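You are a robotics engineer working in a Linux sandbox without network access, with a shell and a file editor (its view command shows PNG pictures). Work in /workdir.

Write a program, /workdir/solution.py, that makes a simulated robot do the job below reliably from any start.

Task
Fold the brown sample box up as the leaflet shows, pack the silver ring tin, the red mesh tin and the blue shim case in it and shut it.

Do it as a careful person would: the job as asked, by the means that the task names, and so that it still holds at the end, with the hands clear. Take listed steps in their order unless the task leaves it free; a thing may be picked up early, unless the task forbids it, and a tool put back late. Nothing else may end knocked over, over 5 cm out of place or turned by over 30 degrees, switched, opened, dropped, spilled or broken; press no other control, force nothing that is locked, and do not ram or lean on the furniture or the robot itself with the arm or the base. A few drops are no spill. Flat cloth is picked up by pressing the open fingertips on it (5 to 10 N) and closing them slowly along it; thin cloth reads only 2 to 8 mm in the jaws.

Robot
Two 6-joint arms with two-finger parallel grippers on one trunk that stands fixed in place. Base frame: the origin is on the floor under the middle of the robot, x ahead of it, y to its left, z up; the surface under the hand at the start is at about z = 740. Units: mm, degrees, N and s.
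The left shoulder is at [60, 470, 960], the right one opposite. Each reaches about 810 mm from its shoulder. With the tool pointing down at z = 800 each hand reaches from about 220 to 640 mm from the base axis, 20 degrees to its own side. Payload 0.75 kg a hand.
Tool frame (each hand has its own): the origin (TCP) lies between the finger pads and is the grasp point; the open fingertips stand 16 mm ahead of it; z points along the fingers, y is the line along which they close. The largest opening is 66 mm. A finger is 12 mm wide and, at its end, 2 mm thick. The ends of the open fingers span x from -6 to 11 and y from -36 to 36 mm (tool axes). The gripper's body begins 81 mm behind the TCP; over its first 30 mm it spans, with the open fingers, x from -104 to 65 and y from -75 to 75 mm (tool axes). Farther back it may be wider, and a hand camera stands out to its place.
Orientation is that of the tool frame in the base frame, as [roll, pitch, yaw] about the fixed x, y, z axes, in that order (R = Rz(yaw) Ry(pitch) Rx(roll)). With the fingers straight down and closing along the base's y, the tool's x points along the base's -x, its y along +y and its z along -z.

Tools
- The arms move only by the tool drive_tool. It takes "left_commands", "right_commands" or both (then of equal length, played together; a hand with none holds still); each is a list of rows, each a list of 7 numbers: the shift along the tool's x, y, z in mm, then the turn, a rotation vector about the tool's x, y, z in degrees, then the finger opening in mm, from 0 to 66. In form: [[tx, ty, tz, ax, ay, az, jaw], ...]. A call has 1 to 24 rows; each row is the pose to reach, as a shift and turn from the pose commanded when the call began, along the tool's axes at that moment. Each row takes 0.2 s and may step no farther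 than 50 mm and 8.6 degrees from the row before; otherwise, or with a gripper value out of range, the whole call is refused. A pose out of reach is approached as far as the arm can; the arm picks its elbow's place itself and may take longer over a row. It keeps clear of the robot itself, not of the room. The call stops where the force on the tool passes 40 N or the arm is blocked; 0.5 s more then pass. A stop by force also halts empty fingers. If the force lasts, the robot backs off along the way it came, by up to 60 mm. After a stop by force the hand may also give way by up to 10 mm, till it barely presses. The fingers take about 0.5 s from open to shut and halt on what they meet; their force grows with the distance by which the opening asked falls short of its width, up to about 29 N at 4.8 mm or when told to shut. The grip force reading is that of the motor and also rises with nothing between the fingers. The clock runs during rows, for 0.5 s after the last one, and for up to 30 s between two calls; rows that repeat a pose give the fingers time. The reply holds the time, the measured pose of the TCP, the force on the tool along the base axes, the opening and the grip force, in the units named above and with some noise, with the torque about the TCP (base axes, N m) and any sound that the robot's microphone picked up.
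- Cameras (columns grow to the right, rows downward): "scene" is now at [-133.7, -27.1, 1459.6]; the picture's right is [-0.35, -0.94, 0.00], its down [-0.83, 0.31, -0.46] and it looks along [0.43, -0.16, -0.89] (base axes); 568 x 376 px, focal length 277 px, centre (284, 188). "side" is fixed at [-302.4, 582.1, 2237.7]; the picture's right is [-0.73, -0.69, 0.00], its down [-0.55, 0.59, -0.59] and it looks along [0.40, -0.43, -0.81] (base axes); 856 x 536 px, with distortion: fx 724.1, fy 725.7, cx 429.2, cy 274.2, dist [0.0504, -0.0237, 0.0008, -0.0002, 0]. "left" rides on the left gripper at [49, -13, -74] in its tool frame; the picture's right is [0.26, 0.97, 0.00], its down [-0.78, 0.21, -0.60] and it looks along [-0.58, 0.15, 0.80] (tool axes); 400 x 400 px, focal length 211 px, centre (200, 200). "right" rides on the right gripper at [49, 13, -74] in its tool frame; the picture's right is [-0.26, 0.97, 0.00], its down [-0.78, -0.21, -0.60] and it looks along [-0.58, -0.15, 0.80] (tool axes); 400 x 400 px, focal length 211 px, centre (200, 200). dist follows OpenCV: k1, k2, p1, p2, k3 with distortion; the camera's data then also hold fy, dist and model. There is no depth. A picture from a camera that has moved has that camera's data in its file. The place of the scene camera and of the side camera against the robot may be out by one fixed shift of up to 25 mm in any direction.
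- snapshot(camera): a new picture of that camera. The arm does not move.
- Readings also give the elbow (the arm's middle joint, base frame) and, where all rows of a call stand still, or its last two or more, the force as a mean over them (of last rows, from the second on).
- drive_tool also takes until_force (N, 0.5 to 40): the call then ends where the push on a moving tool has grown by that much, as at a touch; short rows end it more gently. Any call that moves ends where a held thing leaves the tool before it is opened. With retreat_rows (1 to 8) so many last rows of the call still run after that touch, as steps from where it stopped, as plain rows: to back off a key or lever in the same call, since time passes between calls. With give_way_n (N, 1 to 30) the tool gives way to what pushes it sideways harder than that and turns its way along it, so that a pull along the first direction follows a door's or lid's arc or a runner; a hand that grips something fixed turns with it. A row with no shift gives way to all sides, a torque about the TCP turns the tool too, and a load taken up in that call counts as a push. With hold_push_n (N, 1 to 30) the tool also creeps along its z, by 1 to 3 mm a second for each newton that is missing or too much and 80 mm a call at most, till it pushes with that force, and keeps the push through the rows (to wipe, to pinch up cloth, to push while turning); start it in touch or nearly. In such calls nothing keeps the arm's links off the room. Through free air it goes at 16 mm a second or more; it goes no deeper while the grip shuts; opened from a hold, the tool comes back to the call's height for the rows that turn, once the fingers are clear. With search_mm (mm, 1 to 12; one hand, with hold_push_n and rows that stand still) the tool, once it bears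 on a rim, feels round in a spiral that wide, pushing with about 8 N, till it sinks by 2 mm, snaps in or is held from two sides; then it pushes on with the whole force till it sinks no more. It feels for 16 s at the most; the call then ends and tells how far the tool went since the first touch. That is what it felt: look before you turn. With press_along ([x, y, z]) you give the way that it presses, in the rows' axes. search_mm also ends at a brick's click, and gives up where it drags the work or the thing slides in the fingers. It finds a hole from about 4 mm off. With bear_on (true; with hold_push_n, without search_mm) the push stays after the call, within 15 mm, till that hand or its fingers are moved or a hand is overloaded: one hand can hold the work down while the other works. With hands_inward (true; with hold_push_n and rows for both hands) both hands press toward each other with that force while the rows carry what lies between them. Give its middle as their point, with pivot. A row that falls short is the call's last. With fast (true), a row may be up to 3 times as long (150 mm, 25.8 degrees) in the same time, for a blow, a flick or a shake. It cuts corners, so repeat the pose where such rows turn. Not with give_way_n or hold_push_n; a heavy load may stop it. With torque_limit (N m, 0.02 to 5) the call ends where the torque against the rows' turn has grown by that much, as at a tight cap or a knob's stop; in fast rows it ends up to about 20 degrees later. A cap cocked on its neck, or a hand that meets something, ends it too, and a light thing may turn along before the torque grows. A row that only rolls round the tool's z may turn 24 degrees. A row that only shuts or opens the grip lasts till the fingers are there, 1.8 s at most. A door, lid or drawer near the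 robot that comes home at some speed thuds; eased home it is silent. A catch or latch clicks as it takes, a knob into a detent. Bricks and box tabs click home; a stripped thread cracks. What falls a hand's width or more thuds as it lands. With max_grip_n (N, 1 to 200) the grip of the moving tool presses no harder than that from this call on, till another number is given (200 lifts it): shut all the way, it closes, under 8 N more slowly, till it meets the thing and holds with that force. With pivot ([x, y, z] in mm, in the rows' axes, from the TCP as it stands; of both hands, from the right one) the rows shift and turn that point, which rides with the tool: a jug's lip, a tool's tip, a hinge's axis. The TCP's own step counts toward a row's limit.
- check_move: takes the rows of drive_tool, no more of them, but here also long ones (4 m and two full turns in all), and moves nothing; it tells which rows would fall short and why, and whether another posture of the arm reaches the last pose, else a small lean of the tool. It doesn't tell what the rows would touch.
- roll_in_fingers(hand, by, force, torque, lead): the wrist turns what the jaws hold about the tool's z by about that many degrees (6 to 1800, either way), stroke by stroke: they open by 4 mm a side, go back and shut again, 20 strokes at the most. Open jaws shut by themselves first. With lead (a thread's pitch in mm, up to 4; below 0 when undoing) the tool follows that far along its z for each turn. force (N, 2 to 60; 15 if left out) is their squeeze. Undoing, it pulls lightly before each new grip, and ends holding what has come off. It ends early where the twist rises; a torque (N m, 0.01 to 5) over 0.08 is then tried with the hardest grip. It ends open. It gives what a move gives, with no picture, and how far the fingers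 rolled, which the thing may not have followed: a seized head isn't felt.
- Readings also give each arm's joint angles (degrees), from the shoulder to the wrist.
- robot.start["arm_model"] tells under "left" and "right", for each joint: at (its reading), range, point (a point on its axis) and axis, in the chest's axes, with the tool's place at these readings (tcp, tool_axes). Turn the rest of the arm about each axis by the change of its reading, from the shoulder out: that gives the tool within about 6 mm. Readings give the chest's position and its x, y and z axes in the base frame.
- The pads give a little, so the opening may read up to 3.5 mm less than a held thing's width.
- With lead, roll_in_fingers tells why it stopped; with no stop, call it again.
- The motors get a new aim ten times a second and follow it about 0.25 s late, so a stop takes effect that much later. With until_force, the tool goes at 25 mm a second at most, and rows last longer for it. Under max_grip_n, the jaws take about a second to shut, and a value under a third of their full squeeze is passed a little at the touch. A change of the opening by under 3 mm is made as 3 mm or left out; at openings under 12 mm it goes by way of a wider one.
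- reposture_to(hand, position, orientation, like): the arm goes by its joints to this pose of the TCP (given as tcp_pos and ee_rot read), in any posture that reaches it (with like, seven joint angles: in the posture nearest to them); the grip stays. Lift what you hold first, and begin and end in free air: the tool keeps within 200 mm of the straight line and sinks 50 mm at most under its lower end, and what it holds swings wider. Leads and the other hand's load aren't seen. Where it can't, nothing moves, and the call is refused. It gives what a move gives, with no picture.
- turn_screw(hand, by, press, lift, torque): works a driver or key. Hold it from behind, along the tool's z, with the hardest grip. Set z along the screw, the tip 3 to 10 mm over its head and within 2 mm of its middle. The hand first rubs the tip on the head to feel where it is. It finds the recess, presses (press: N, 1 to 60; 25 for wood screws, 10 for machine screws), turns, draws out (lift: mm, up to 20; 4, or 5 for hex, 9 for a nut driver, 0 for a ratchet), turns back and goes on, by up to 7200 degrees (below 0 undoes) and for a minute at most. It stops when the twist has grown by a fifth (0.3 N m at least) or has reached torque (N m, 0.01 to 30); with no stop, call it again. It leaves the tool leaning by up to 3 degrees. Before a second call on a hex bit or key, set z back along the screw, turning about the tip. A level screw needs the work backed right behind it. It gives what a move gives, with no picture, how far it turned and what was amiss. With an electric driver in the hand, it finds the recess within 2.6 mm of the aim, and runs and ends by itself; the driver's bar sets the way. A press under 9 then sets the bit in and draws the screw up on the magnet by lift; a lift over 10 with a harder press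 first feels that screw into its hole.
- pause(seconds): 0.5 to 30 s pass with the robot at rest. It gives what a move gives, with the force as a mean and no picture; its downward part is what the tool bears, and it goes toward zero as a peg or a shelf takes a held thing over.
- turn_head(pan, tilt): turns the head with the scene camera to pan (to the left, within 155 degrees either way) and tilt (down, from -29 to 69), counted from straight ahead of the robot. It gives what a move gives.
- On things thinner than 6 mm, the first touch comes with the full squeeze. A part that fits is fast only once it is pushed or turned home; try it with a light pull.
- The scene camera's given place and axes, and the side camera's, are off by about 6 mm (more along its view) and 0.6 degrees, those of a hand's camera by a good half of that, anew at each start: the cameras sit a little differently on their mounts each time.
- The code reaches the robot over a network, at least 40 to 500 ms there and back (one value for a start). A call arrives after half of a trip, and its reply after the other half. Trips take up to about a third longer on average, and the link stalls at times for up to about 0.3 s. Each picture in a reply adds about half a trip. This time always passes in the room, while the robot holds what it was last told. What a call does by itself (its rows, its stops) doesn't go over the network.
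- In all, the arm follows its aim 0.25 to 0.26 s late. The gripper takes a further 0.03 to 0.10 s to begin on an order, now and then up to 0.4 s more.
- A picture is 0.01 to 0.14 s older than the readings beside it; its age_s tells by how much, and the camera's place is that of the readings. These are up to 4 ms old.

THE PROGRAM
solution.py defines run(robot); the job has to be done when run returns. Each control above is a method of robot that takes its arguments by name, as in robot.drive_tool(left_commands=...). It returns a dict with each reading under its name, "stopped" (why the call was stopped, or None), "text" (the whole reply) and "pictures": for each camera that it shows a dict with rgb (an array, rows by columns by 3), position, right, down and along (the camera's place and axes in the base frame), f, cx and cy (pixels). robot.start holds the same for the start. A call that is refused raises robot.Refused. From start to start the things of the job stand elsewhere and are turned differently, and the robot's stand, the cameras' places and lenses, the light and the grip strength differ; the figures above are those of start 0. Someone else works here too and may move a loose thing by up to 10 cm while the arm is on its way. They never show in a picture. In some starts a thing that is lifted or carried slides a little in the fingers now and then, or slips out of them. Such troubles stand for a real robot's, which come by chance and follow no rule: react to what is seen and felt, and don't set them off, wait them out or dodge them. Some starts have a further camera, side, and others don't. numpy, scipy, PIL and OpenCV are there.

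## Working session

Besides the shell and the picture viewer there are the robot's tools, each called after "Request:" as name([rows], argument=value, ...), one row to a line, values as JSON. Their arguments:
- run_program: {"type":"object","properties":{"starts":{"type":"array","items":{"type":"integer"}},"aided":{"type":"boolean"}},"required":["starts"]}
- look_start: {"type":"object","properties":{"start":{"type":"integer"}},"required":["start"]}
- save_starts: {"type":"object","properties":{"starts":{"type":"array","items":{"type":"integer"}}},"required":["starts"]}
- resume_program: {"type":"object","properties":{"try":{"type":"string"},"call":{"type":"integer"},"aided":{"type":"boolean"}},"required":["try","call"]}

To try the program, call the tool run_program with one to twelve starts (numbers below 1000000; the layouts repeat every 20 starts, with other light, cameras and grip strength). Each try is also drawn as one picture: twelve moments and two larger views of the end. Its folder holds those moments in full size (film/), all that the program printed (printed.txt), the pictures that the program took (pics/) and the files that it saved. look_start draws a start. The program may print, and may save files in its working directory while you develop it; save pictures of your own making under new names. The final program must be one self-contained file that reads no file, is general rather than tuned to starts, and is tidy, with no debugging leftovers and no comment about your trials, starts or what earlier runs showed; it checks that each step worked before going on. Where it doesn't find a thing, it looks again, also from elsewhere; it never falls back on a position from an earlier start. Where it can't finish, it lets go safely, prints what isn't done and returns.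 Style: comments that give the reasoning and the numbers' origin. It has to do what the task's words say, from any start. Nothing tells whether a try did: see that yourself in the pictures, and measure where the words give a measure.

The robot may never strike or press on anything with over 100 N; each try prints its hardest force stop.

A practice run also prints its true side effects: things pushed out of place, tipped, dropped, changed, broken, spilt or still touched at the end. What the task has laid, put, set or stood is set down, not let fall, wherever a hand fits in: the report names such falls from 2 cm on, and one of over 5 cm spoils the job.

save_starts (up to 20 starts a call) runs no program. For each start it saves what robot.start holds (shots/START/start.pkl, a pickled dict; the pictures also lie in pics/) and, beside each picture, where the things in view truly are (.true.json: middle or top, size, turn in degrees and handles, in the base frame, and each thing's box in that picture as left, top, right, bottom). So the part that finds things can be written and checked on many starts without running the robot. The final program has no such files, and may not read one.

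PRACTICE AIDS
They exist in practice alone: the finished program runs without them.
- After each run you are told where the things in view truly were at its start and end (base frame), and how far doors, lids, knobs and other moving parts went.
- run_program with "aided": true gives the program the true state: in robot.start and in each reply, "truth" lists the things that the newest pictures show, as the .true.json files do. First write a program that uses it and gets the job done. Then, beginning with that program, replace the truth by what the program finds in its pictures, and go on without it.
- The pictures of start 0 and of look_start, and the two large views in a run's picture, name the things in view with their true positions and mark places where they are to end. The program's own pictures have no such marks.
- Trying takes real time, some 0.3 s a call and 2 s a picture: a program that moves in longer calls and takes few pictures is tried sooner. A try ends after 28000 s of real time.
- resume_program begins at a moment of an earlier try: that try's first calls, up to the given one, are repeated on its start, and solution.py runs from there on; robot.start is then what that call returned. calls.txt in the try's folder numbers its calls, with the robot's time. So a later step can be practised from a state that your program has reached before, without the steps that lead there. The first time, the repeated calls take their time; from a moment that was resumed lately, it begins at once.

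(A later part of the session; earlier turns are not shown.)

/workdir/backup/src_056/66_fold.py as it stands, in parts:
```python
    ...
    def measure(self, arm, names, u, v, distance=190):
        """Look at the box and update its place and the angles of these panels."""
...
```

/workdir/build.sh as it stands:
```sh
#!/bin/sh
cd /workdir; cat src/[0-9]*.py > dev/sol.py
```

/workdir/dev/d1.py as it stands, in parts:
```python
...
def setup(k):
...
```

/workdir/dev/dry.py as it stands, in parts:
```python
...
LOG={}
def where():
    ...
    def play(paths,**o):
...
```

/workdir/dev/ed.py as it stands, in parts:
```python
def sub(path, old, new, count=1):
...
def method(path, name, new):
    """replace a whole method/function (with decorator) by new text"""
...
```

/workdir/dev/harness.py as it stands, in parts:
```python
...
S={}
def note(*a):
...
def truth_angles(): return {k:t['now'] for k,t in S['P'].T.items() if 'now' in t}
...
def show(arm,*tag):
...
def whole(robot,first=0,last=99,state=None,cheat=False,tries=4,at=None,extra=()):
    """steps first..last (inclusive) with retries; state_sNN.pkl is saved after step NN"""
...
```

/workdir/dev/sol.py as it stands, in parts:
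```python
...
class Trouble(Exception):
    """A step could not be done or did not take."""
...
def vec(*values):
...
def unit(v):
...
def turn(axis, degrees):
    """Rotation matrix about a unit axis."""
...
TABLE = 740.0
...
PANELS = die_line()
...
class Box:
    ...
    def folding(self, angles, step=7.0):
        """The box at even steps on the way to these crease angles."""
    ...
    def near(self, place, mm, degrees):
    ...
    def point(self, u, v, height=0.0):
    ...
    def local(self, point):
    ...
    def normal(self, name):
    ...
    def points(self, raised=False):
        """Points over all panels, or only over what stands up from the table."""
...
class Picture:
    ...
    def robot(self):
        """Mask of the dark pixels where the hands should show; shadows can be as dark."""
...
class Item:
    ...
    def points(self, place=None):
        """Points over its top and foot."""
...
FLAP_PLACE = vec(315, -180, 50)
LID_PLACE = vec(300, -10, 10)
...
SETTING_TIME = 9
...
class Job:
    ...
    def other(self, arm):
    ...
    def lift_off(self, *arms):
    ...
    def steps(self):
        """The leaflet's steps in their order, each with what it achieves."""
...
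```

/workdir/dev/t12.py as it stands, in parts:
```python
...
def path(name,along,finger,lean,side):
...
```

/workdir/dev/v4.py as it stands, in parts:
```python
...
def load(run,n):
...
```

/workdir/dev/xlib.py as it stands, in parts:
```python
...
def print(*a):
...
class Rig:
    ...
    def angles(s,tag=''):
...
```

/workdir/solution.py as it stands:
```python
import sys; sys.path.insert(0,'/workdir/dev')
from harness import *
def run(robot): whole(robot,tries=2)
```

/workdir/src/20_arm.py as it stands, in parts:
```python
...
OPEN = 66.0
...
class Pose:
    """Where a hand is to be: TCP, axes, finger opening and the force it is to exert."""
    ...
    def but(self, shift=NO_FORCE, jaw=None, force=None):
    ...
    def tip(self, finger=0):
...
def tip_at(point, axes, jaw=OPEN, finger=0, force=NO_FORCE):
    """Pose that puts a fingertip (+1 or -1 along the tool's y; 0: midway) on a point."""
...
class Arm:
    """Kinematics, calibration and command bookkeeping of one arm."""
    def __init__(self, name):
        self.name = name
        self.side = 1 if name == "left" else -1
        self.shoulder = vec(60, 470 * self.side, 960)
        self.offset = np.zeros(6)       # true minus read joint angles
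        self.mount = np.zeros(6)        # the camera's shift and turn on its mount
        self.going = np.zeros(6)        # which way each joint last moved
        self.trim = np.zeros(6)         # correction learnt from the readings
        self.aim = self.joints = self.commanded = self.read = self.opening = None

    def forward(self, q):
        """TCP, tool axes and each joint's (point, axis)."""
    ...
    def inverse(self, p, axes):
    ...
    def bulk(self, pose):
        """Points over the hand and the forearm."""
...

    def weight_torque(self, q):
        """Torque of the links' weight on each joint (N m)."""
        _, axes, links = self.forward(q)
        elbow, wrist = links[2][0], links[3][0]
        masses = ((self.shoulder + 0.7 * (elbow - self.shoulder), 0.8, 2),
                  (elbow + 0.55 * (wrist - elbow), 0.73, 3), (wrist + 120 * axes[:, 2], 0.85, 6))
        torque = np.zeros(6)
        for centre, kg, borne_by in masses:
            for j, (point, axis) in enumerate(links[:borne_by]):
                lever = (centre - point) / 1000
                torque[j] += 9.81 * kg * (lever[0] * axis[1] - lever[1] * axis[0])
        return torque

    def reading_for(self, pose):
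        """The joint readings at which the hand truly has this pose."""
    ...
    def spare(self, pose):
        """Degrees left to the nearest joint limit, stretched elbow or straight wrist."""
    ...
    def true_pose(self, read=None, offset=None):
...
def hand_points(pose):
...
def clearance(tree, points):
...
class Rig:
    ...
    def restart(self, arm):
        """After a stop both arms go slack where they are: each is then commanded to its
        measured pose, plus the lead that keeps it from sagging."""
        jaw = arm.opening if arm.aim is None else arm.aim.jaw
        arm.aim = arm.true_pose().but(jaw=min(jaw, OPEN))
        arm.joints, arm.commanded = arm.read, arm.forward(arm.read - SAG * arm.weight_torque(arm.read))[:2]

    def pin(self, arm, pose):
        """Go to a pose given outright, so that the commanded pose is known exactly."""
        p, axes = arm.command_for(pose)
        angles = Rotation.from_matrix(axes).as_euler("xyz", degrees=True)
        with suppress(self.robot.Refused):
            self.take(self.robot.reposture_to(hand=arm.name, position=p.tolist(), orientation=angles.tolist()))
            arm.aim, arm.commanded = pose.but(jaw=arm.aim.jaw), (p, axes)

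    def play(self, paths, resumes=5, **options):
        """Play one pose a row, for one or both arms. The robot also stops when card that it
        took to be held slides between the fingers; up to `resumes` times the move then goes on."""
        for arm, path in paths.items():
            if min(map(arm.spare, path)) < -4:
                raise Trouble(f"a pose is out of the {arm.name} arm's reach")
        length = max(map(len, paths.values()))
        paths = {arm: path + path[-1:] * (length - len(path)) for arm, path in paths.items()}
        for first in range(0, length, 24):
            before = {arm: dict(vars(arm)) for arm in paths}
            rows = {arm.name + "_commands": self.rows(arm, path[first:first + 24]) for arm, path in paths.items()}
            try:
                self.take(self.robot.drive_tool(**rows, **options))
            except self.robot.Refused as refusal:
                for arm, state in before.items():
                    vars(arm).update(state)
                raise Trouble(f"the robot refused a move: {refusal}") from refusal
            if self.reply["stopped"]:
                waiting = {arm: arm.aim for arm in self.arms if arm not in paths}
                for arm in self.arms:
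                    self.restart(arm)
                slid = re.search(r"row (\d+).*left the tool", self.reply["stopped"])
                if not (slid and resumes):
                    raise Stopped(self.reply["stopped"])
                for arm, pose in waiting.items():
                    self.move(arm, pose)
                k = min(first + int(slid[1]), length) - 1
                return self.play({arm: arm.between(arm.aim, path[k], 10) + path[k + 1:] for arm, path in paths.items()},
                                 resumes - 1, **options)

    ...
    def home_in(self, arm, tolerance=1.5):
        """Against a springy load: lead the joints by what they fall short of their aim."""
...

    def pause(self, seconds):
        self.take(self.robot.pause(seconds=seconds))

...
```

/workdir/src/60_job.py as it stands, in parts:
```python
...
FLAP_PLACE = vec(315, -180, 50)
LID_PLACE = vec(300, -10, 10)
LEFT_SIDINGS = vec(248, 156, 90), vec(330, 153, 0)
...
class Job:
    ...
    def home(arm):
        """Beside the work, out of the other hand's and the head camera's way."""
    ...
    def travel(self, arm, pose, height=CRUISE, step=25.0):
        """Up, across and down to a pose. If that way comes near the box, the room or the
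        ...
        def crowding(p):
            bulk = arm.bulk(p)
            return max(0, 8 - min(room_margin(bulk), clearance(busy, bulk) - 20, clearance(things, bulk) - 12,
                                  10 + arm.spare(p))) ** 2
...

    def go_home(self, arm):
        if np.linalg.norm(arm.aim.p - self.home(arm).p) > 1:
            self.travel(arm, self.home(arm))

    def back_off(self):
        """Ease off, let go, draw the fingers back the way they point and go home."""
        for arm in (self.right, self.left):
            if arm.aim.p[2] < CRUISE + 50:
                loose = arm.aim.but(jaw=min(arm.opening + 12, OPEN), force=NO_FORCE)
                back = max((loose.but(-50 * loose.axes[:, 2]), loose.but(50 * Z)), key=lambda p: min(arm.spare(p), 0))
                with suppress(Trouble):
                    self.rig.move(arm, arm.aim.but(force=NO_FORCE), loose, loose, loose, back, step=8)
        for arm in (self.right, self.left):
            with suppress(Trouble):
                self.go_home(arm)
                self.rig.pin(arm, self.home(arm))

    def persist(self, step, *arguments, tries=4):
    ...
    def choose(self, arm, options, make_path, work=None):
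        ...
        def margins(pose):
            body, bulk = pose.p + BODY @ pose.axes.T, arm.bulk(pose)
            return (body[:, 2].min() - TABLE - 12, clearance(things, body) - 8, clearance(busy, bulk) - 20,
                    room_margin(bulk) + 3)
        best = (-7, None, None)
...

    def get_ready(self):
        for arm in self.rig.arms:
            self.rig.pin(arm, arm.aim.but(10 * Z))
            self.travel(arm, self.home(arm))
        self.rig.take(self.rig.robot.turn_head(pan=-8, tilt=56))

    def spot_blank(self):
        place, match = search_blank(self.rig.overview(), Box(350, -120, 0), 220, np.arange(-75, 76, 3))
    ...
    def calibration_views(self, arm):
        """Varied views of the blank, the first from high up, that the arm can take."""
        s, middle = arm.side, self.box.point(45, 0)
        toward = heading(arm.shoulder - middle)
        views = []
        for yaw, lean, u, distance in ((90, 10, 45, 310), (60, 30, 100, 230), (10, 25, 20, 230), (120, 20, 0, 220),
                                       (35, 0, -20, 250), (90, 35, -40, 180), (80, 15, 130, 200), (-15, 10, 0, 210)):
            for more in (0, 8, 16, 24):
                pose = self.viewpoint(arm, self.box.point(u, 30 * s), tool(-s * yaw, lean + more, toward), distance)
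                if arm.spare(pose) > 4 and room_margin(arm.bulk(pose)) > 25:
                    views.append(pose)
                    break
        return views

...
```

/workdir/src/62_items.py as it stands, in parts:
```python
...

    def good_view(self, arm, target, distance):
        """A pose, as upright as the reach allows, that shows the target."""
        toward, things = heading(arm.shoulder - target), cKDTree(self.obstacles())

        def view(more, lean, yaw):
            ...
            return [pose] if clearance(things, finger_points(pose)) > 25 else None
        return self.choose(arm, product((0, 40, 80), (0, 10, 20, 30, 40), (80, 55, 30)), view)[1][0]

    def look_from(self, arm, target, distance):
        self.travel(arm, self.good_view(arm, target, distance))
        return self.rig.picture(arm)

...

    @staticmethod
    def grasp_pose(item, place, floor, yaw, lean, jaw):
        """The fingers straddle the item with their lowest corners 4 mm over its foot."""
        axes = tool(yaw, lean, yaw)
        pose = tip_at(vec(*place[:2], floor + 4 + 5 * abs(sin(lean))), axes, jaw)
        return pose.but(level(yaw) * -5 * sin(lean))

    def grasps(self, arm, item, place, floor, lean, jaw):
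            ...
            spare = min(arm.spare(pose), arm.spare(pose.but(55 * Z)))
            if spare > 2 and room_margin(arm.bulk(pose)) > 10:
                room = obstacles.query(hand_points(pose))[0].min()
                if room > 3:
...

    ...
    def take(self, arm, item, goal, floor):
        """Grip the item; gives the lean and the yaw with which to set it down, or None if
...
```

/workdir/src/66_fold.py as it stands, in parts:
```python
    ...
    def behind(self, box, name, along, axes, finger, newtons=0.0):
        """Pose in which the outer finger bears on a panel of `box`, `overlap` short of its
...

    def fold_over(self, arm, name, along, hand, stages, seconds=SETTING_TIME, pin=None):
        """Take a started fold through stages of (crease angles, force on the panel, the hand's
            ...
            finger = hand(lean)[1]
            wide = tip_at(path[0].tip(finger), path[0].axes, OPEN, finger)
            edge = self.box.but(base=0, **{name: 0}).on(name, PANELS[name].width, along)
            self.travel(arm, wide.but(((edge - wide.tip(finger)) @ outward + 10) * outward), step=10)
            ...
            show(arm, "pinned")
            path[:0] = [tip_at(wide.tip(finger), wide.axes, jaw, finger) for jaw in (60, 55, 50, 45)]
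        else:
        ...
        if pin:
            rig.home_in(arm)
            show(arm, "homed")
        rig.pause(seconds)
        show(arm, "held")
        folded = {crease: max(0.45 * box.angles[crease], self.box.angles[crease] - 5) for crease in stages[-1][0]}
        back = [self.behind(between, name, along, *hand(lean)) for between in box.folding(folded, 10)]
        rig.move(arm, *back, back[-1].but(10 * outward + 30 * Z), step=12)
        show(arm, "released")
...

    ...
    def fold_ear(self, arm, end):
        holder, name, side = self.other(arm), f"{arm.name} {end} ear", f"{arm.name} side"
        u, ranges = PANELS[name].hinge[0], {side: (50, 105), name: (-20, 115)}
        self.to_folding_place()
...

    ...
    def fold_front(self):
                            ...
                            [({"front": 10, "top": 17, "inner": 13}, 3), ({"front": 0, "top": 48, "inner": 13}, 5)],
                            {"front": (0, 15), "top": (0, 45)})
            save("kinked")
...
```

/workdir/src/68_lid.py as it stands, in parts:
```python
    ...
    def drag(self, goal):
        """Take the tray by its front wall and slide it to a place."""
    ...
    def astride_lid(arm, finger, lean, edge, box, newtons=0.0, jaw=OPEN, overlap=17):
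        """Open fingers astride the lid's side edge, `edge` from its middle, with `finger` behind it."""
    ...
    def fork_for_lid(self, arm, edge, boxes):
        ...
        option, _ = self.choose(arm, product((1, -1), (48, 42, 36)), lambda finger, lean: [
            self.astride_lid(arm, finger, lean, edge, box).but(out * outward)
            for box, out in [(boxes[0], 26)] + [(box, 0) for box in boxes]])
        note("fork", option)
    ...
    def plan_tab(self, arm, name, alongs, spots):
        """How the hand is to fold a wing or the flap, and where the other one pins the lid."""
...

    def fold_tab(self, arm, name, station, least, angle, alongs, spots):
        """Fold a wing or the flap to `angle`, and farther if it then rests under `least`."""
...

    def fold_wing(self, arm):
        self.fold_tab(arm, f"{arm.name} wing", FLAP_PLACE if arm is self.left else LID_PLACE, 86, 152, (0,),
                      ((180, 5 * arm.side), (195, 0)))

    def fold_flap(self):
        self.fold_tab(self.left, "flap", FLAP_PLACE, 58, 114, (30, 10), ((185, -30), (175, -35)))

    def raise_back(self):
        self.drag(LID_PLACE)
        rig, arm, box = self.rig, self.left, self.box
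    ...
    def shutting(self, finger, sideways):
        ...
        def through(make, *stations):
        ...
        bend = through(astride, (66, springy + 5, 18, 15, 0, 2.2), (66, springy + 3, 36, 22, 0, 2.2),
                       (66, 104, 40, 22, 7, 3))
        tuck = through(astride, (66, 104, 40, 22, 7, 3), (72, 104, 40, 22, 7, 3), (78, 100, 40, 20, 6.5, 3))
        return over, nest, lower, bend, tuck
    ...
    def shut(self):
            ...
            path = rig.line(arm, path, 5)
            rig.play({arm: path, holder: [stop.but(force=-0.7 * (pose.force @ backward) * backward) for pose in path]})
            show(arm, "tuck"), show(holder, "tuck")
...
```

View /workdir/pics/m1.png

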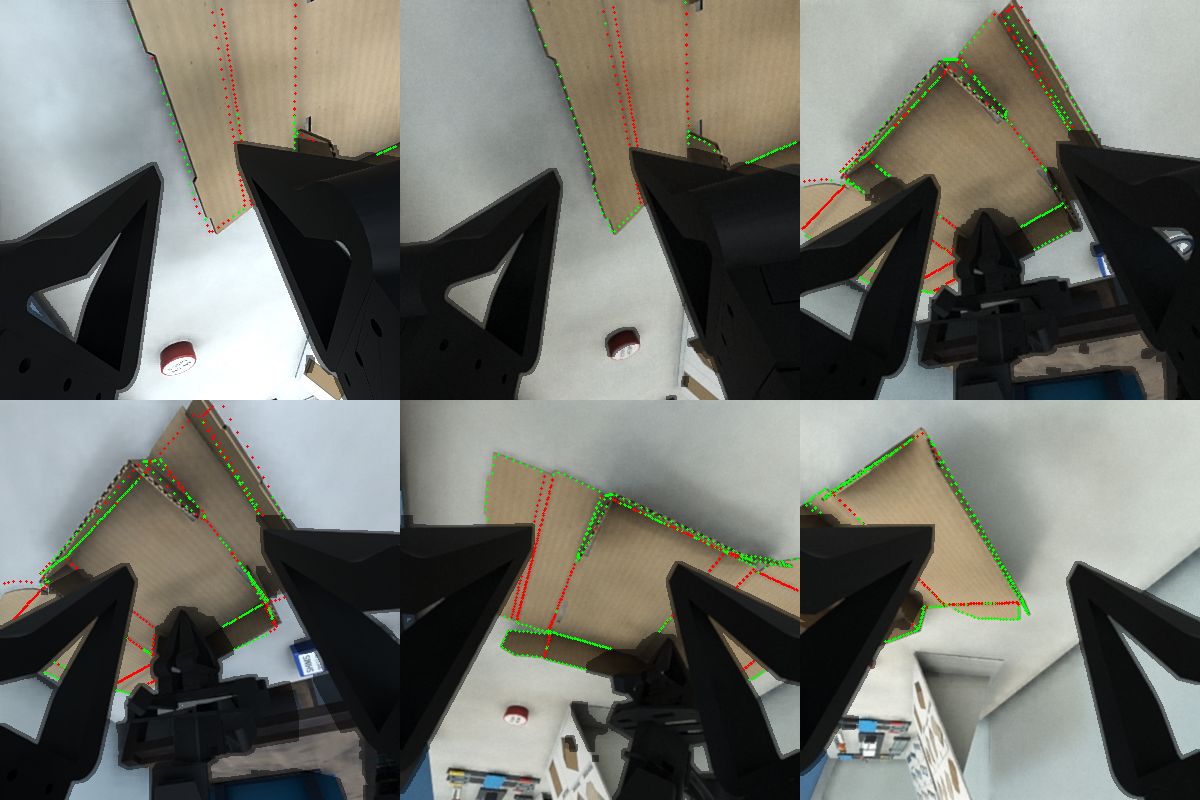

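```bash
cd /workdir
python3 - <<'E'
import sys;sys.path.insert(0,'dev')
from ed import *
# A: start
method('60_job.py','get_ready','''
    def get_ready(self):
        for arm in self.rig.arms:
            self.rig.pin(arm, self.home(arm))
            self.go_home(arm)
        self.rig.take(self.rig.robot.turn_head(pan=-8, tilt=56))
''')
method('60_job.py','go_home','''
    def go_home(self, arm):
        if np.linalg.norm(arm.aim.p - self.home(arm).p) > 1:
            self.travel(arm, self.home(arm))
        if not arm.pinned:
            self.rig.pin(arm, self.home(arm))
''')
sub('60_job.py','''                self.go_home(arm)
                self.rig.pin(arm, self.home(arm))
''','''                self.go_home(arm)
''')
sub('20_arm.py','''        self.aim = self.joints = self.commanded = self.read = self.opening = None
''','''        self.aim = self.joints = self.commanded = self.read = self.opening = None
        self.pinned = False             # whether the commanded pose is known exactly
''')
sub('20_arm.py','''        arm.aim = arm.true_pose().but(jaw=min(jaw, OPEN))
''','''        arm.aim, arm.pinned = arm.true_pose().but(jaw=min(jaw, OPEN)), False
''')
sub('20_arm.py','''            self.take(self.robot.reposture_to(hand=arm.name, position=p.tolist(), orientation=angles.tolist()))
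            arm.aim, arm.commanded = pose.but(jaw=arm.aim.jaw), (p, axes)
''','''            self.take(self.robot.reposture_to(hand=arm.name, position=p.tolist(), orientation=angles.tolist(),
                                              like=np.insert(arm.joints, 2, 0).tolist()))
            arm.aim, arm.commanded, arm.pinned = pose.but(jaw=arm.aim.jaw), (p, axes), True
''')
sub('20_arm.py','''                raise Trouble(f"the robot refused a move: {refusal}") from refusal
''','''                raise Trouble(f"the robot refused a move: {refusal}") from refusal
            for arm in paths:
                if f"{arm.name} hand out of reach" in self.reply["text"]:
                    self.restart(arm)
''')
# B: plate for the pose as read
sub('20_arm.py','''    def weight_torque(self, q):''','''    def room(self, pose):
        """Margin to the room. The robot guards its base plate by its own readings, so
        the hand has to keep off that both where it is and where it is read to be."""
        read = Pose(*self.forward(self.reading_for(pose))[:2], pose.jaw)
        return min(room_margin(self.bulk(pose)), plate_margin(hand_points(read)) - 5)

    def weight_torque(self, q):''')
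method('20_arm.py','room_margin','''
def plate_margin(points):
    """How far these points keep off the robot's own base plate, which overhangs the bench."""
    return np.maximum(points[:, 0] - 178, points[:, 2] - 845).min()


def room_margin(points):
    """How far these points keep off the plate, the higher cart at the bench's left end,
    the wall, and the corner where the leaflet leans."""
    x, y, z = points.T
    cart = np.max([243 - y, z - 815, 285 - x], 0)
    foot = x - 0.3 * (z - TABLE)
    leaflet = np.max([y + 290, 0.9 * (y + 540 - 0.5 * foot), 405 - foot, z - 1005], 0)
    return min(plate_margin(points), np.min([cart, leaflet, 740 - x]))
''')
sub('60_job.py','min(room_margin(bulk), clearance(busy','min(arm.room(p), clearance(busy')
sub('60_job.py','room_margin(bulk) + 3)','arm.room(pose) + 3)')
sub('60_job.py','room_margin(arm.bulk(pose)) > 25','arm.room(pose) > 25')
sub('62_items.py','room_margin(arm.bulk(pose)) > 10','arm.room(pose) > 8')
sub('68_lid.py','''            self.astride_lid(arm, finger, lean, edge, box).but(out * outward)
            for box, out in [(boxes[0], 26)] + [(box, 0) for box in boxes]])''','''            self.astride_lid(arm, finger, lean, edge, box, jaw=jaw).but(out * outward)
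            for box, out, jaw in [(boxes[0], 26, OPEN)] + [(box, 0, OPEN) for box in boxes] + [(boxes[0], 0, 16)]])''')
E
python3 - <<'E'
import sys;sys.path.insert(0,'/workdir/dev')
from util import *
for k in range(0,20,3):
    d=pickle.load(open(f'/workdir/shots/{k}/start.pkl','rb'))
    for n in ('left','right'):
        a=Arm(n);ax=Rotation.from_euler('xyz',d[n+'_ee_rot'],degrees=True).as_matrix()
        print(k,n,vec(*d[n+'_tcp_pos']),a.inverse(vec(*d[n+'_tcp_pos']),ax),d[n+'_joint angles'])
E
cat dev/dry.py
```

```text
0 left [349.8  38.3 965.5] [-56.1   36.09  54.25  -0.07  91.15 -55.79] [56.1, 36.2, 0.0, 54.2, 0.1, 91.2, 55.8]
0 right [ 377.8 -292.7 1033.7] [29.18  1.72 92.97 -0.04 86.47 29.08] [29.2, 1.8, 0.0, 92.9, 0.0, 86.5, 29.0]
3 left [288.4   2.3 941.7] [-63.97  36.37  58.32  -0.01  86.65 -63.76] [64.0, 36.5, 0.0, 58.2, 0.0, 86.6, 63.7]
3 right [ 367.3 -359.4 1058.8] [19.78 -5.69 96.81  0.02 89.83 19.68] [19.7, -5.6, 0.0, 96.7, 0.1, 89.8, 19.6]
6 left [ 285.2   46.  1060.3] [-61.99  27.3   50.96  -0.1  103.04 -61.7 ] [62.0, 27.4, 0.0, 50.9, 0.2, 103.0, 61.7]
6 right [ 415.6 -346.2  987.6] [19.21  5.39 97.25 -0.02 78.53 19.01] [19.2, 5.5, 0.0, 97.2, 0.0, 78.6, 19.0]
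9 left [ 286.8   36.8 1063. ] [-62.36  30.14  45.69  -0.02 105.43 -62.06] [62.4, 30.3, 0.0, 45.4, 0.1, 105.6, 62.1]
9 right [ 344.4 -287.7 1051.2] [32.64 -3.4  95.69  0.03 88.87 32.53] [32.7, -3.3, 0.0, 95.6, 0.0, 88.9, 32.5]
12 left [ 351.2   39.9 1024.8] [-55.92  37.67  40.05   0.04 103.58 -55.6 ] [55.9, 37.8, 0.0, 39.9, 0.0, 103.7, 55.6]
12 right [ 331.  -303.1 1040.8] [ 31.6   -7.02 101.7    0.04  86.35  31.49] [31.6, -7.0, 0.0, 101.6, 0.0, 86.4, 31.4]
15 left [352.6   9.4 983. ] [-57.59  45.34  34.18   0.06 101.87 -57.38] [57.6, 45.5, 0.0, 33.9, 0.0, 102.0, 57.3]
15 right [ 381.8 -321.6 1025.2] [24.8   0.   96.7  -0.08 84.33 24.61] [24.8, 0.1, 0.0, 96.6, 0.0, 84.3, 24.6]
18 left [352.5  13.8 999.3] [-57.33  45.29  31.09  -0.02 105.06 -56.92] [57.4, 45.3, 0.0, 31.1, 0.0, 105.0, 56.9]
18 right [ 338.9 -244.5 1025.4] [38.98  0.82 95.67 -0.04 84.57 38.88] [39.0, 0.9, 0.0, 95.6, 0.0, 84.6, 38.8]
"""dry run with ideal kinematics: reach and clearances"""
from util import *
import harness
sol.save=lambda n:None;sol.note=lambda *a:print(*a) if a[0]=="choose" else None;sol.show=lambda *a:None;sol.ang=lambda:''
LOG={}
def where():
    f=sys._getframe(2);n=[]
    while f:
        if f.f_code.co_filename.endswith('sol.py') and f.f_code.co_name not in('move','play','<dictcomp>'): n.append(f.f_code.co_name+(':'+f.f_locals['name'] if isinstance(f.f_locals.get('name'),str) and f.f_code.co_name not in('measure',) else ''))
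        f=f.f_back
    return ">".join(n[::-1][:4])
def fore(a):
    L=a.forward(a.inverse(a.aim.p,a.aim.axes))[2];f=np.linspace(L[2][0],L[3][0],14)
    return np.vstack([f+30*d for d in(X,-X,Y,-Y,Z,-Z)])
def make(j):
    rig=j.rig
    def play(paths,**o):
        w=where();ob=cKDTree(j.obstacles())
        for k in range(max(map(len,paths.values()))):
            for arm,p in paths.items():
                new=p[min(k,len(p)-1)];a,b=arm.commanded;arm.aim=new;c,d=arm.commanded=arm.command_for(new)
                if np.linalg.norm(c-a)>50 or np.linalg.norm(to_rotvec(b.T@d))>8.6: print('STEP',w,np.linalg.norm(c-a),np.linalg.norm(to_rotvec(b.T@d)))
                arm.read=arm.joints;arm.opening=new.jaw
            H=[np.vstack([hand_points(a.aim),fore(a)]) for a in rig.arms];hh=gap(*H)
            for arm in paths:
                body=arm.aim.p+BODY@arm.aim.axes.T
                room=room_margin(arm.bulk(arm.aim))
                v=vec(arm.spare(arm.aim),hh,ob.query(body)[0].min(),body[:,2].min()-TABLE,room);key=w+' '+arm.name[0]
                LOG[key]=np.minimum(LOG.get(key,v),v)
    rig.play=play;rig.pause=lambda s:None;rig.reply={"right_grip_force":0};rig.picture=lambda a:None;j.locate=lambda p:True
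def report(all=False):
    print('spare, hand-hand, body-things, body-table, room')
    for k,v in LOG.items():
        if all or v[0]<3 or v[1]<30 or v[2]<18 or v[3]<25 or v[4]<10: print(k.ljust(70),v.round())
    LOG.clear()
def fresh(run='runs/013_start0'):
    j=state(run,'calibrate');k=Job.__new__(Job);rig=j.rig
    R=sol.Rig;sol.Rig=lambda r:rig;k.__init__(None);sol.Rig=R;k.box=j.box;rig.clicks=0;make(k);return k
def verbose(): sol.debug=lambda o,m,path,f:print('   ',o,round(m),np.min([f(p) for p in path[::-3]+path[:1]],0).round())
def verbose():
    def dbg(o,m,path,f):
        arm=sys._getframe(1).f_locals['arm'];q=np.array([arm.reading_for(p) for p in path])
        print('   ',o,round(m),np.min([f(p) for p in path[::-3]+path[:1]],0).round(),q.min(0)[1:].round(),q.max(0)[1:].round())
    sol.debug=dbg
def verbose(fn=None):
    def dbg(o,m,path,f):
        if not path or (fn and sys._getframe(2).f_code.co_name!=fn): return
        arm=sys._getframe(1).f_locals['arm'];q=np.array([arm.reading_for(p) for p in path])
        if m>0: print('   ',str(o).replace('np.float64','').replace('array',''),round(m),np.min([f(p) for p in path[::-3]+path[:1]],0).round(),q.min(0)[1:].round(),q.max(0)[1:].round())
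    sol.debug=dbg
```

```bash
cd /workdir; for s in 1 3 5 6; do for k in 10 11 12; do awk "/###### $k /,/###### $((k+1)) /" runs/059_start$s/log.txt | grep -E "folded|homed|held|released" | tail -4| sed -E 's/ F \[[^]]*\]//; s/ T\[.*t[0-9]+ / /; s/(front|inner|lbe|lfe|ls|rbe|rfe|rs|top|back)=[-0-9]+\?? ?//g' | cut -c1-120; done; echo; done
```

```text
[339] folded l tip [185.3  52.9  22.1] err [ 0.3  1.5 -3.1] jaw 39.4 lw=161 
[341] homed l tip [185.2  52.8  22.2] err [ 0.2  1.3 -3. ] jaw 39.7 lw=160 
[342] held l tip [185.3  52.7  21.9] err [ 0.3  1.2 -3.3] jaw 39.7 lw=161 
[343] released l tip [185.5  91.3  60.3] err [ 0.5  0.7 -3.5] jaw 39.7 lw=97 
[354] folded l tip [235.1  34.   31.3] err [17.8  1.2 -5. ] jaw 40.6 flap=62 lw=97 
[356] homed l tip [207.3  35.7  33.6] err [-10.    2.9  -2.6] jaw 40.3 flap=142 lw=97 
[357] held l tip [175.8  42.6  37.1] err [-41.5   9.8   0.9] jaw 39.7 flap=76 lw=97 
[358] released l tip [240.4  32.7  60.2] err [-10.4  -0.1  -1.4] jaw 39.7 flap=58 lw=97 
[379] folded r tip [186.  -56.6  22.1] err [ 1.  -3.8 -4.8] jaw 40.0 flap=58 lw=97 rw=163 
[381] homed r tip [185.7 -54.6  22.8] err [ 0.7 -1.8 -4. ] jaw 40.0 flap=58 lw=97 rw=164 
[382] held r tip [184.9 -52.6  23.3] err [-0.1  0.2 -3.5] jaw 40.0 flap=58 lw=97 rw=164 
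[383] released r tip [183.2 -89.5  63.6] err [-1.8  2.4 -1.8] jaw 40.0 flap=58 lw=97 rw=98 

[363] folded l tip [184.6  51.   24.9] err [-0.4 -0.5 -0.3] jaw 40.3 lw=152 
[363] homed l tip [184.6  51.   24.9] err [-0.4 -0.5 -0.3] jaw 40.3 lw=152 
[364] held l tip [184.5  50.5  24.4] err [-0.5 -1.  -0.8] jaw 40.7 lw=155 
[365] released l tip [186.4  90.   62. ] err [ 1.4 -0.6 -1.8] jaw 40.7 lw=92 
[389] folded l tip [211.3  36.6  35.5] err [-3.8  3.5 -0.5] jaw 40.3 flap=138 lw=90 
[391] homed l tip [210.5  35.8  34.8] err [-4.6  2.7 -1.2] jaw 39.9 flap=142 lw=90 
[392] held l tip [209.6  35.5  34.6] err [-5.5  2.4 -1.4] jaw 40.3 flap=143 lw=90 
[393] released l tip [254.4  31.1  61.2] err [ 3.5 -2.  -3. ] jaw 39.9 flap=81 lw=90 
[416] folded r tip [186.9 -57.6  26.1] err [ 1.9 -4.8 -0.8] jaw 39.5 flap=81 lw=90 lid=2 rw=146 
[418] homed r tip [187.  -56.2  24.8] err [ 2.  -3.4 -2.1] jaw 39.9 flap=81 lw=90 lid=2 rw=154 
[419] held r tip [186.9 -55.5  23.8] err [ 1.9 -2.7 -3.1] jaw 39.9 flap=81 lw=90 lid=2 rw=158 
[420] released r tip [182.7 -88.9  62.9] err [-2.3  2.9 -2.5] jaw 39.5 flap=81 lw=90 lid=2 rw=94 

[329] folded l tip [187.7  53.1  21.9] err [ 2.7  1.6 -3.3] jaw 39.9 lw=158 
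[331] homed l tip [187.7  52.9  21.5] err [ 2.7  1.4 -3.7] jaw 40.2 lw=160 
[332] held l tip [186.9  51.1  22.3] err [ 1.9 -0.4 -2.9] jaw 40.2 lw=160 
[333] released l tip [185.1  91.   61.5] err [ 0.1  0.4 -2.3] jaw 39.9 lw=95 
[343] folded l tip [234.6  34.8  26.9] err [17.4  2.  -9.3] jaw 41.6 flap=55 lw=95 
[345] homed l tip [188.8  41.1  37.1] err [-28.5   8.3   0.9] jaw 40.2 flap=135 lw=95 
[346] held l tip [169.6  44.3  40.2] err [-47.7  11.5   4. ] jaw 40.6 flap=72 lw=95 
[347] released l tip [238.4  32.6  64.3] err [-12.4  -0.2   2.7] jaw 40.6 flap=62 lw=95 
[389] folded r tip [183.1 -52.8  21. ] err [-1.9 -1.8 -2.3] jaw 39.9 flap=62 lw=95 rw=172 
[391] homed r tip [184.7 -51.6  21.1] err [-0.3 -0.5 -2.2] jaw 39.9 flap=62 lw=95 rw=172 
[392] held r tip [184.8 -51.5  21.1] err [-0.2 -0.5 -2.2] jaw 39.9 flap=62 lw=95 rw=172 
[393] released r tip [183.2 -88.5  61.8] err [-1.8  1.8 -4.3] jaw 40.2 flap=62 lw=95 rw=103 

[351] folded l tip [185.1  54.4  21.1] err [ 0.1  2.9 -4.1] jaw 40.1 lw=161 
[353] homed l tip [185.4  53.1  21. ] err [ 0.4  1.6 -4.2] jaw 40.3 lw=164 
[354] held l tip [185.5  51.4  22.2] err [ 0.5 -0.1 -3. ] jaw 40.1 lw=162 
[355] released l tip [185.4  91.8  59.3] err [ 0.4  1.2 -4.5] jaw 39.9 lw=96 
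[366] folded l tip [216.9  35.3  33.3] err [-0.3  2.5 -2.9] jaw 41.0 flap=120 lw=96 
[368] homed l tip [210.8  35.4  37.3] err [-6.5  2.6  1.1] jaw 40.9 flap=128 lw=96 
[369] held l tip [205.6  35.1  38.7] err [-11.6   2.3   2.5] jaw 40.7 flap=134 lw=96 
[370] released l tip [249.6  30.9  61.9] err [-1.2 -1.9  0.3] jaw 40.5 flap=79 lw=96 
[392] folded r tip [185.9 -54.5  24.5] err [ 0.9 -1.7 -2.4] jaw 39.9 flap=79 lw=96 rw=157 
[394] homed r tip [185.9 -54.1  24.4] err [ 0.9 -1.3 -2.4] jaw 40.1 flap=79 lw=96 rw=159 
[395] held r tip [185.9 -54.   24.1] err [ 0.9 -1.2 -2.8] jaw 39.9 flap=79 lw=96 rw=160 
[396] released r tip [183.  -91.6  62.2] err [-2.   0.3 -3.3] jaw 39.7 flap=79 lw=96 rw=96 
```

```bash
cd /workdir; python3 - <<'E'
import sys;sys.path.insert(0,'dev')
from ed import *
sub('20_arm.py','like=np.insert(arm.joints, 2, 0).tolist()','like=self.reply[arm.name + "_joint angles"]')
sub('20_arm.py','if min(map(arm.spare, path)) < -4:','if min(map(arm.spare, path)) < min(-4, arm.spare(arm.aim) - 2):')
sub('20_arm.py','''    def pause(self, seconds):''','''    def lean_in(self, arm, way, tolerance=2.0):
        """Push a little harder, and again, for as long as the hand falls short along `way`."""
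        for _ in range(6):
            short = arm.aim.but(jaw=arm.opening).tip() - arm.true_pose().tip()
            if short @ way < tolerance:
                return
            self.play({arm: [arm.aim.but(force=arm.aim.force + 1.2 * unit(short))] * 2})

    def pause(self, seconds):''')
sub('66_fold.py','seconds=SETTING_TIME, pin=None):','seconds=SETTING_TIME, pin=None, nip=None):')
sub('66_fold.py','''            rig.home_in(arm)
            show(arm, "homed")''','''            rig.lean_in(arm, box.normal(name))
            show(arm, "homed")''')
sub('66_fold.py','''        folded = {crease: max(0.45 * box.angles[crease], self.box.angles[crease] - 5) for crease in stages[-1][0]}
        back = [self.behind(between, name, along, *hand(lean)) for between in box.folding(folded, 10)]
''','''        eased = nip or max(0.45 * box.angles[name], self.box.angles[name] - 5)
        back = [self.behind(between, name, along, *hand(lean)) for between in box.folding({name: eased}, 10)]
        if nip:
            back += [self.opened(back[-1], hand(lean)[1], jaw) for jaw in (33, 26, 19, 13, 13, 13, 13, 22, 31, 40, 40)]
''')
sub('66_fold.py','''            wide = tip_at(path[0].tip(finger), path[0].axes, OPEN, finger)
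''','''            wide = self.opened(path[0], finger, OPEN)
''')
sub('66_fold.py','[tip_at(wide.tip(finger), wide.axes, jaw, finger) for jaw in (60, 55, 50, 45)]','[self.opened(wide, finger, jaw) for jaw in (60, 55, 50, 45)]')
sub('66_fold.py','''    def fold_over(''','''    @staticmethod
    def opened(pose, finger, jaw):
        """The pose with another opening, one finger staying where it is."""
        return tip_at(pose.tip(finger), pose.axes, jaw, finger)

    def fold_over(''')
method('68_lid.py','fold_tab','''
    def fold_tab(self, arm, name, station, alongs, spots, pushes, rest, **manner):
        """Fold a wing or the flap by `pushes` of (angle, force) until it rests within `rest`."""
        holder, ranges = self.other(arm), {"back": (0, 27), name: (0, 120)}
        if not self.box.near(station, 12, 4.5):
            self.go_home(self.left)
            self.drag(station)
        for more in (0, 10, 20):
            self.go_home(holder)
            # With the lid pressed flat, the set of the back crease rocks the tray up.
            self.box = self.box.but(base=self.box.angles["back"], **{name: max(self.box.angles[name], 25)})
            along, hand, lean, pose = self.plan_tab(arm, name, alongs, spots)
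            stages = [({}, 0, lean)] + [({name: angle + more}, newtons, lean) for angle, newtons in pushes]
            pin = partial(self.press, holder, pose, 28, 6 * turn(Z, self.box.yaw) @ PANELS[name].way, 45)
            try:
                self.fold_over(arm, name, along, hand, stages, pin=pin, **manner)
            finally:
                self.box = self.box.but(base=0)
            self.lift_off(holder)
            self.go_home(holder)
            self.measure(arm, ranges, *PANELS[name].hinge[:2])
            if rest[0] <= self.box.angles[name] <= rest[1]:
                return
        raise Trouble(f"the {name} does not rest at the right angle")
''')
method('68_lid.py','fold_wing','''
    def fold_wing(self, arm):
        self.fold_tab(arm, f"{arm.name} wing", FLAP_PLACE if arm is self.left else LID_PLACE, (0,),
                      ((180, 5 * arm.side), (195, 0)), [(154, 6)], (86, 120))
''')
method('68_lid.py','fold_flap','''
    def fold_flap(self):
        self.fold_tab(self.left, "flap", FLAP_PLACE, (30, 10), ((185, -30), (175, -35)), [(75, 9), (112, 6)], (42, 74),
                      seconds=2, nip=35)
''')
sub('68_lid.py','''                       (66, 104, 40, 22, 7, 3))
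        tuck = through(astride, (66, 104, 40, 22, 7, 3), (72, 104, 40, 22, 7, 3), (78, 100, 40, 20, 6.5, 3))''','''                       (66, 96, 40, 22, 6.5, 3))
        tuck = through(astride, (66, 96, 40, 22, 6.5, 3), (72, 96, 40, 22, 6, 3), (78, 92, 40, 20, 5, 3))''')
sub('68_lid.py','-0.7 * (pose.force @ backward)','-0.6 * (pose.force @ backward)',2)
# oblique views
sub('62_items.py','def good_view(self, arm, target, distance):','def good_view(self, arm, target, distance, slant=0):')
sub('62_items.py','product((0, 40, 80), (0, 10, 20, 30, 40), (80, 55, 30))','product((0, 40, 80), sorted(range(0, 41, 10), key=lambda lean: abs(lean - slant)),\n                                        (80, 55, 30))')
sub('62_items.py','''    def look_from(self, arm, target, distance):
        self.travel(arm, self.good_view(arm, target, distance))''','''    def look_from(self, arm, target, distance, slant=0):
        self.travel(arm, self.good_view(arm, target, distance, slant))''')
sub('66_fold.py','ranges = PANELS[name].hinge[0], {side: (50, 105)','ranges = PANELS[name].hinge[0], {side: (50, 91)')
sub('66_fold.py','{"front": (0, 15), "top": (0, 45)})','{"top": (0, 45)})')
E
cat >> dev/harness.py <<'E'
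def more_views(slants=(30,)):
    """data collection: extra views after each measure / in-place gauge"""
    old=Job.gauge
    def gauge(j,picture,ranges):
        f=sys._getframe(1);arm=f.f_locals['arm'];before=j.box;old(j,picture,ranges)
        if f.f_code.co_name=='measure': t,d=j.box.point(f.f_locals['u'],f.f_locals['v'],20),f.f_locals['distance'];sl=slants
        elif 'top' in ranges: t,d,sl=j.box.point(-120,-50,20),180,(0,)+tuple(slants)
        else: return
        n0=S['P'].n;ns=[]
        for s in sl:
            try: j.look_from(arm,t,d,s);ns.append(S['P'].n)
            except Trouble as e: note('extra view',e)
        pickle.dump((n0,ns,before,ranges,truth_angles()),open('gauges.pkl','ab'))
    Job.gauge=gauge
E
./build.sh; sed -i 's/room=room_margin(arm.bulk(arm.aim))/room=arm.room(arm.aim)/; s/rig.play=play;rig.pause/rig.pin=lambda a,p:setattr(a,"pinned",True);[setattr(a,"pinned",True) for a in rig.arms];rig.play=play;rig.pause/' dev/dry.py; python3 dev/d1.py 1 17 3 2>&1 | cut -c1-130 | tail -32
```

```text
LAYOUT 3 [ 311. -135.   -1.] [array([241.,  65.,  18.]), array([ 337., -388.,    0.]), array([520.,  38.,   1.])]
  -> [array([279.,  35.,  10.]), array([293., -63.,  10.]), array([331., -12.,  10.])] 20
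spare, hand-hand, body-things, body-table, room
clear_bench>shift_item>take>travel l                                   [  2. 223. 115. 108.  24.]
raise_side:right side>start_fold:right side>kink:right side r          [33. 99. 60. 29. 10.]
raise_side:left side>start_fold:left side>kink:left side l             [27. 96. 18. 29.  9.]
fold_ear:left front ear>swing_ear:left front ear l                     [15. 57. 52. 70.  2.]
fold_ear:right front ear>swing_ear:right front ear r                   [ 8. 46. 54. 72.  8.]
fold_ear:right back ear>swing_ear:right back ear r                     [13. 55. 33. 51.  5.]
fold_front>crease_roll>travel r                                        [-1. 87. 71. 75. 13.]
fold_front>crease_roll r                                               [-0. 41. 11. 54. 16.]
fold_front>lock_front r                                                [ 9. 30. 34. 87. 55.]
fold_front>lock_front>click_home r                                     [25. 35. 17. 82. 99.]
crease_back r                                                          [ 15. 130.  70. 108.   7.]
crease_back l                                                          [ 4. 43. 28. 40. -0.]
fold_wing>fold_tab:left wing>fold_over:left wing l                     [ 5. 36. 15. 31. 33.]
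fold_wing>fold_tab:left wing>lift_off r                                [15. 71. 15. 29. 98.]
fold_wing>fold_tab:right wing>drag r                                   [ 30. 133.  70. 114.   9.]
fold_wing>fold_tab:right wing>drag>release_tray r                      [ 30. 110.  70. 114.   5.]
fold_wing>fold_tab:right wing>lift_off l                               [15. 67.  3. 47. 81.]
raise_back>grip_tray>travel r                                          [24. 72. 90. 62.  5.]
raise_back>grip_tray r                                                 [ 22. 279.  60.  38.   0.]
raise_back>release_tray r                                              [ 22. 208.  60.  38.   0.]
shut>grip_tray>travel r                                                [24. 54. 90. 62.  5.]
shut>grip_tray r                                                       [ 22. 101.  60.  38.   0.]
shut>travel l                                                          [  3. 109.  19. 172. 120.]
shut l                                                                 [ 21.  27.   8. 104.  -4.]
shut>release_tray r                                                    [22. 80. 60. 38.  0.]
shut>go_home>travel r                                                  [ 21.  28. 103.  92.  25.]
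shut r                                                                 [ 14.  27.  35.  58. 136.]
shut>lift_off l                                                        [ 28.  29.   8. 104.  -0.]
shut>lift_off r                                                        [ 14.  29.  39.  58. 154.]
```

```bash
cd /workdir; cat > dev/t2.py <<'E'
from d1 import *
j=setup(3)
for name,step,*args in j.steps()[1:9]: step(*args)
LOG.clear()
old=j.rig.play;seen={}
def play(paths,**o):
    w=where()
    for a,P in paths.items():
        for p in P:
            H=hand_points(p);m=np.maximum(H[:,0]-178,H[:,2]-845);i=m.argmin()
            k=(w,a.name)
            if m[i]<seen.get(k,(16,))[0]: seen[k]=(m[i],H[i],(H[i]-p.p)@p.axes,j.box.local(p.tip()),a.room(p))
    old(paths,**o)
j.rig.play=play
for name,step,*args in j.steps()[9:]: step(*args)
print(j.left.offset,j.right.offset)
for k,v in seen.items(): print(k,*[np.round(x) for x in v])
E
python3 dev/t2.py; grep -n "def plate" -A14 runs/013_start0/solution.py | head -30
```

```text
choose swing_ear 5.501913076673247 [8, 0]
choose swing_ear 9.731716123848656 [24, 180]
choose fork_for_lid 10.42465427225053 [-1, 36]
choose plan_tab 7.005515034368457 [0, 24, 36, 1]
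13:def plate(j):
14-    arm=j.right;j.travel(arm,Pose(vec(330,-120,900),tool(90)))
15-    p0,R0=arm.commanded
16-    for z in(760,775,790,805,820):
17-        rows=[[*(R0.T@(vec(x,-120,z)-p0)).tolist(),0,0,0,66] for x in range(310,190,-10)]
18-        r=j.rig.robot.check_move(right_commands=rows);note(z,r['text'][:600])
19-def run(robot): play(robot,['get_ready','calibrate',closeups,plate])Traceback (most recent call last):
  File "/workdir/dev/t2.py", line 15, in <module>
    for name,step,*args in j.steps()[9:]: step(*args)
                                          ~~~~^^^^^^^
  File "/workdir/dev/sol.py", line 1381, in pack
    self.shift_item(item, vec(*self.box.point(*item.berth)[:2], self.box.yaw), TABLE + CARD, 6)
    ~~~~~~~~~~~~~~~^^^^^^^^^^^^^^^^^^^^^^^^^^^^^^^^^^^^^^^^^^^^^^^^^^^^^^^^^^^^^^^^^^^^^^^^^^^^
  File "/workdir/dev/sol.py", line 1332, in shift_item
    raise Trouble(f"the {item.name} could not be set in its place")
sol.Trouble: the silver ring tin could not be set in its place
```

```bash
cd /workdir; sed -i 's/^for name,step,\*args in j.steps()\[9:\]: step(\*args)/for name,step,*args in j.steps()[9:14]+j.steps()[17:]: step(*args)/' dev/t2.py; python3 dev/t2.py
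```

```text
choose swing_ear 5.501913076673247 [8, 0]
choose swing_ear 9.731716123848656 [24, 180]
choose fork_for_lid 10.42465427225053 [-1, 36]
choose plan_tab 7.005515034368457 [0, 24, 36, 1]
[ 1.  -0.9 -0.2 -2.2 -0.1  0.6] [ 0.9 -0.9  0.4 -1.8 -2.6 -1.2]
('crease_back', 'right') 15.0 [ 172. -206.  860.] [-104.   25.  -81.] [-71. -15.  28.] 7.0
('crease_back', 'left') 14.0 [191. -93. 859.] [-10.  45. -10.] [ 28. 117. 111.] 1.0
('fold_wing>fold_tab:right wing>drag>release_tray', 'right') 8.0 [186. -13. 848.] [-29.  47. -64.] [-66. -15.  28.] 5.0
('raise_back>grip_tray>travel', 'right') 9.0 [ 187. -181.  854.] [-19. -75. -81.] [-66. -71.  52.] 5.0
('raise_back>grip_tray', 'right') 4.0 [ 182. -150.  841.] [ -3. -75. -81.] [-66. -53.  28.] 0.0
('raise_back>release_tray', 'right') 4.0 [ 182. -150.  841.] [ -3. -75. -81.] [-66. -53.  28.] 0.0
('shut>grip_tray>travel', 'right') 9.0 [ 187. -181.  854.] [-19. -75. -81.] [-66. -71.  52.] 5.0
('shut>grip_tray', 'right') 4.0 [ 182. -150.  841.] [ -3. -75. -81.] [-66. -53.  28.] 0.0
('shut>release_tray', 'right') 4.0 [ 182. -150.  841.] [ -3. -75. -81.] [-66. -53.  28.] 0.0
('shut', 'left') 7.0 [185.  18. 851.] [ 24. -55. -64.] [-38.   0.  60.] -4.0
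('shut>lift_off', 'left') 11.0 [189.  14. 853.] [ 23. -60. -56.] [-50.   0.  47.] -0.0
```

```bash
cd /workdir; sed -i 's/LID_PLACE = vec(300, -10, 10)/LID_PLACE = vec(304, -10, 10)/' src/60_job.py; ./build.sh; python3 dev/d1.py 1 17 7 2>&1 | cut -c1-130 | grep -E "FAIL|STEP|shut|raise_back|right wing|pack"; cat > solution.py <<'E'
import sys; sys.path.insert(0,'/workdir/dev')
from harness import *
def run(robot): more_views((30,)); whole(robot,tries=3)
E
```

```text
fold_wing>fold_tab:right wing>drag>release_tray r                      [ 29. 110.  70. 114.   9.]
fold_wing>fold_tab:right wing>lift_off l                               [14. 67.  3. 47. 81.]
raise_back>grip_tray>travel r                                          [24. 71. 90. 62.  8.]
raise_back>grip_tray r                                                 [ 22. 278.  60.  38.   4.]
raise_back>release_tray r                                              [ 22. 208.  60.  38.   4.]
pack>shift_item>take l                                                 [ 30. 310.  18.  60.  11.]
pack>shift_item>take r                                                 [ 31. 479.  77.  60.   8.]
pack>shift_item>carry r                                                [ 13. 105.  22.  63.  10.]
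shut>grip_tray>travel r                                                [24. 54. 90. 62.  8.]
shut>grip_tray r                                                       [ 22. 101.  60.  38.   4.]
shut>travel l                                                          [  1. 109.  19. 172. 124.]
shut l                                                                 [ 20.  27.   8. 104.   0.]
shut>release_tray r                                                    [22. 80. 60. 38.  4.]
shut>go_home>travel r                                                  [ 21.  28. 103.  92.  27.]
shut r                                                                 [ 13.  27.  35.  58. 135.]
shut>lift_off l                                                        [ 28.  29.   8. 104.   0.]
shut>lift_off r                                                        [ 14.  29.  39.  58. 152.]
```

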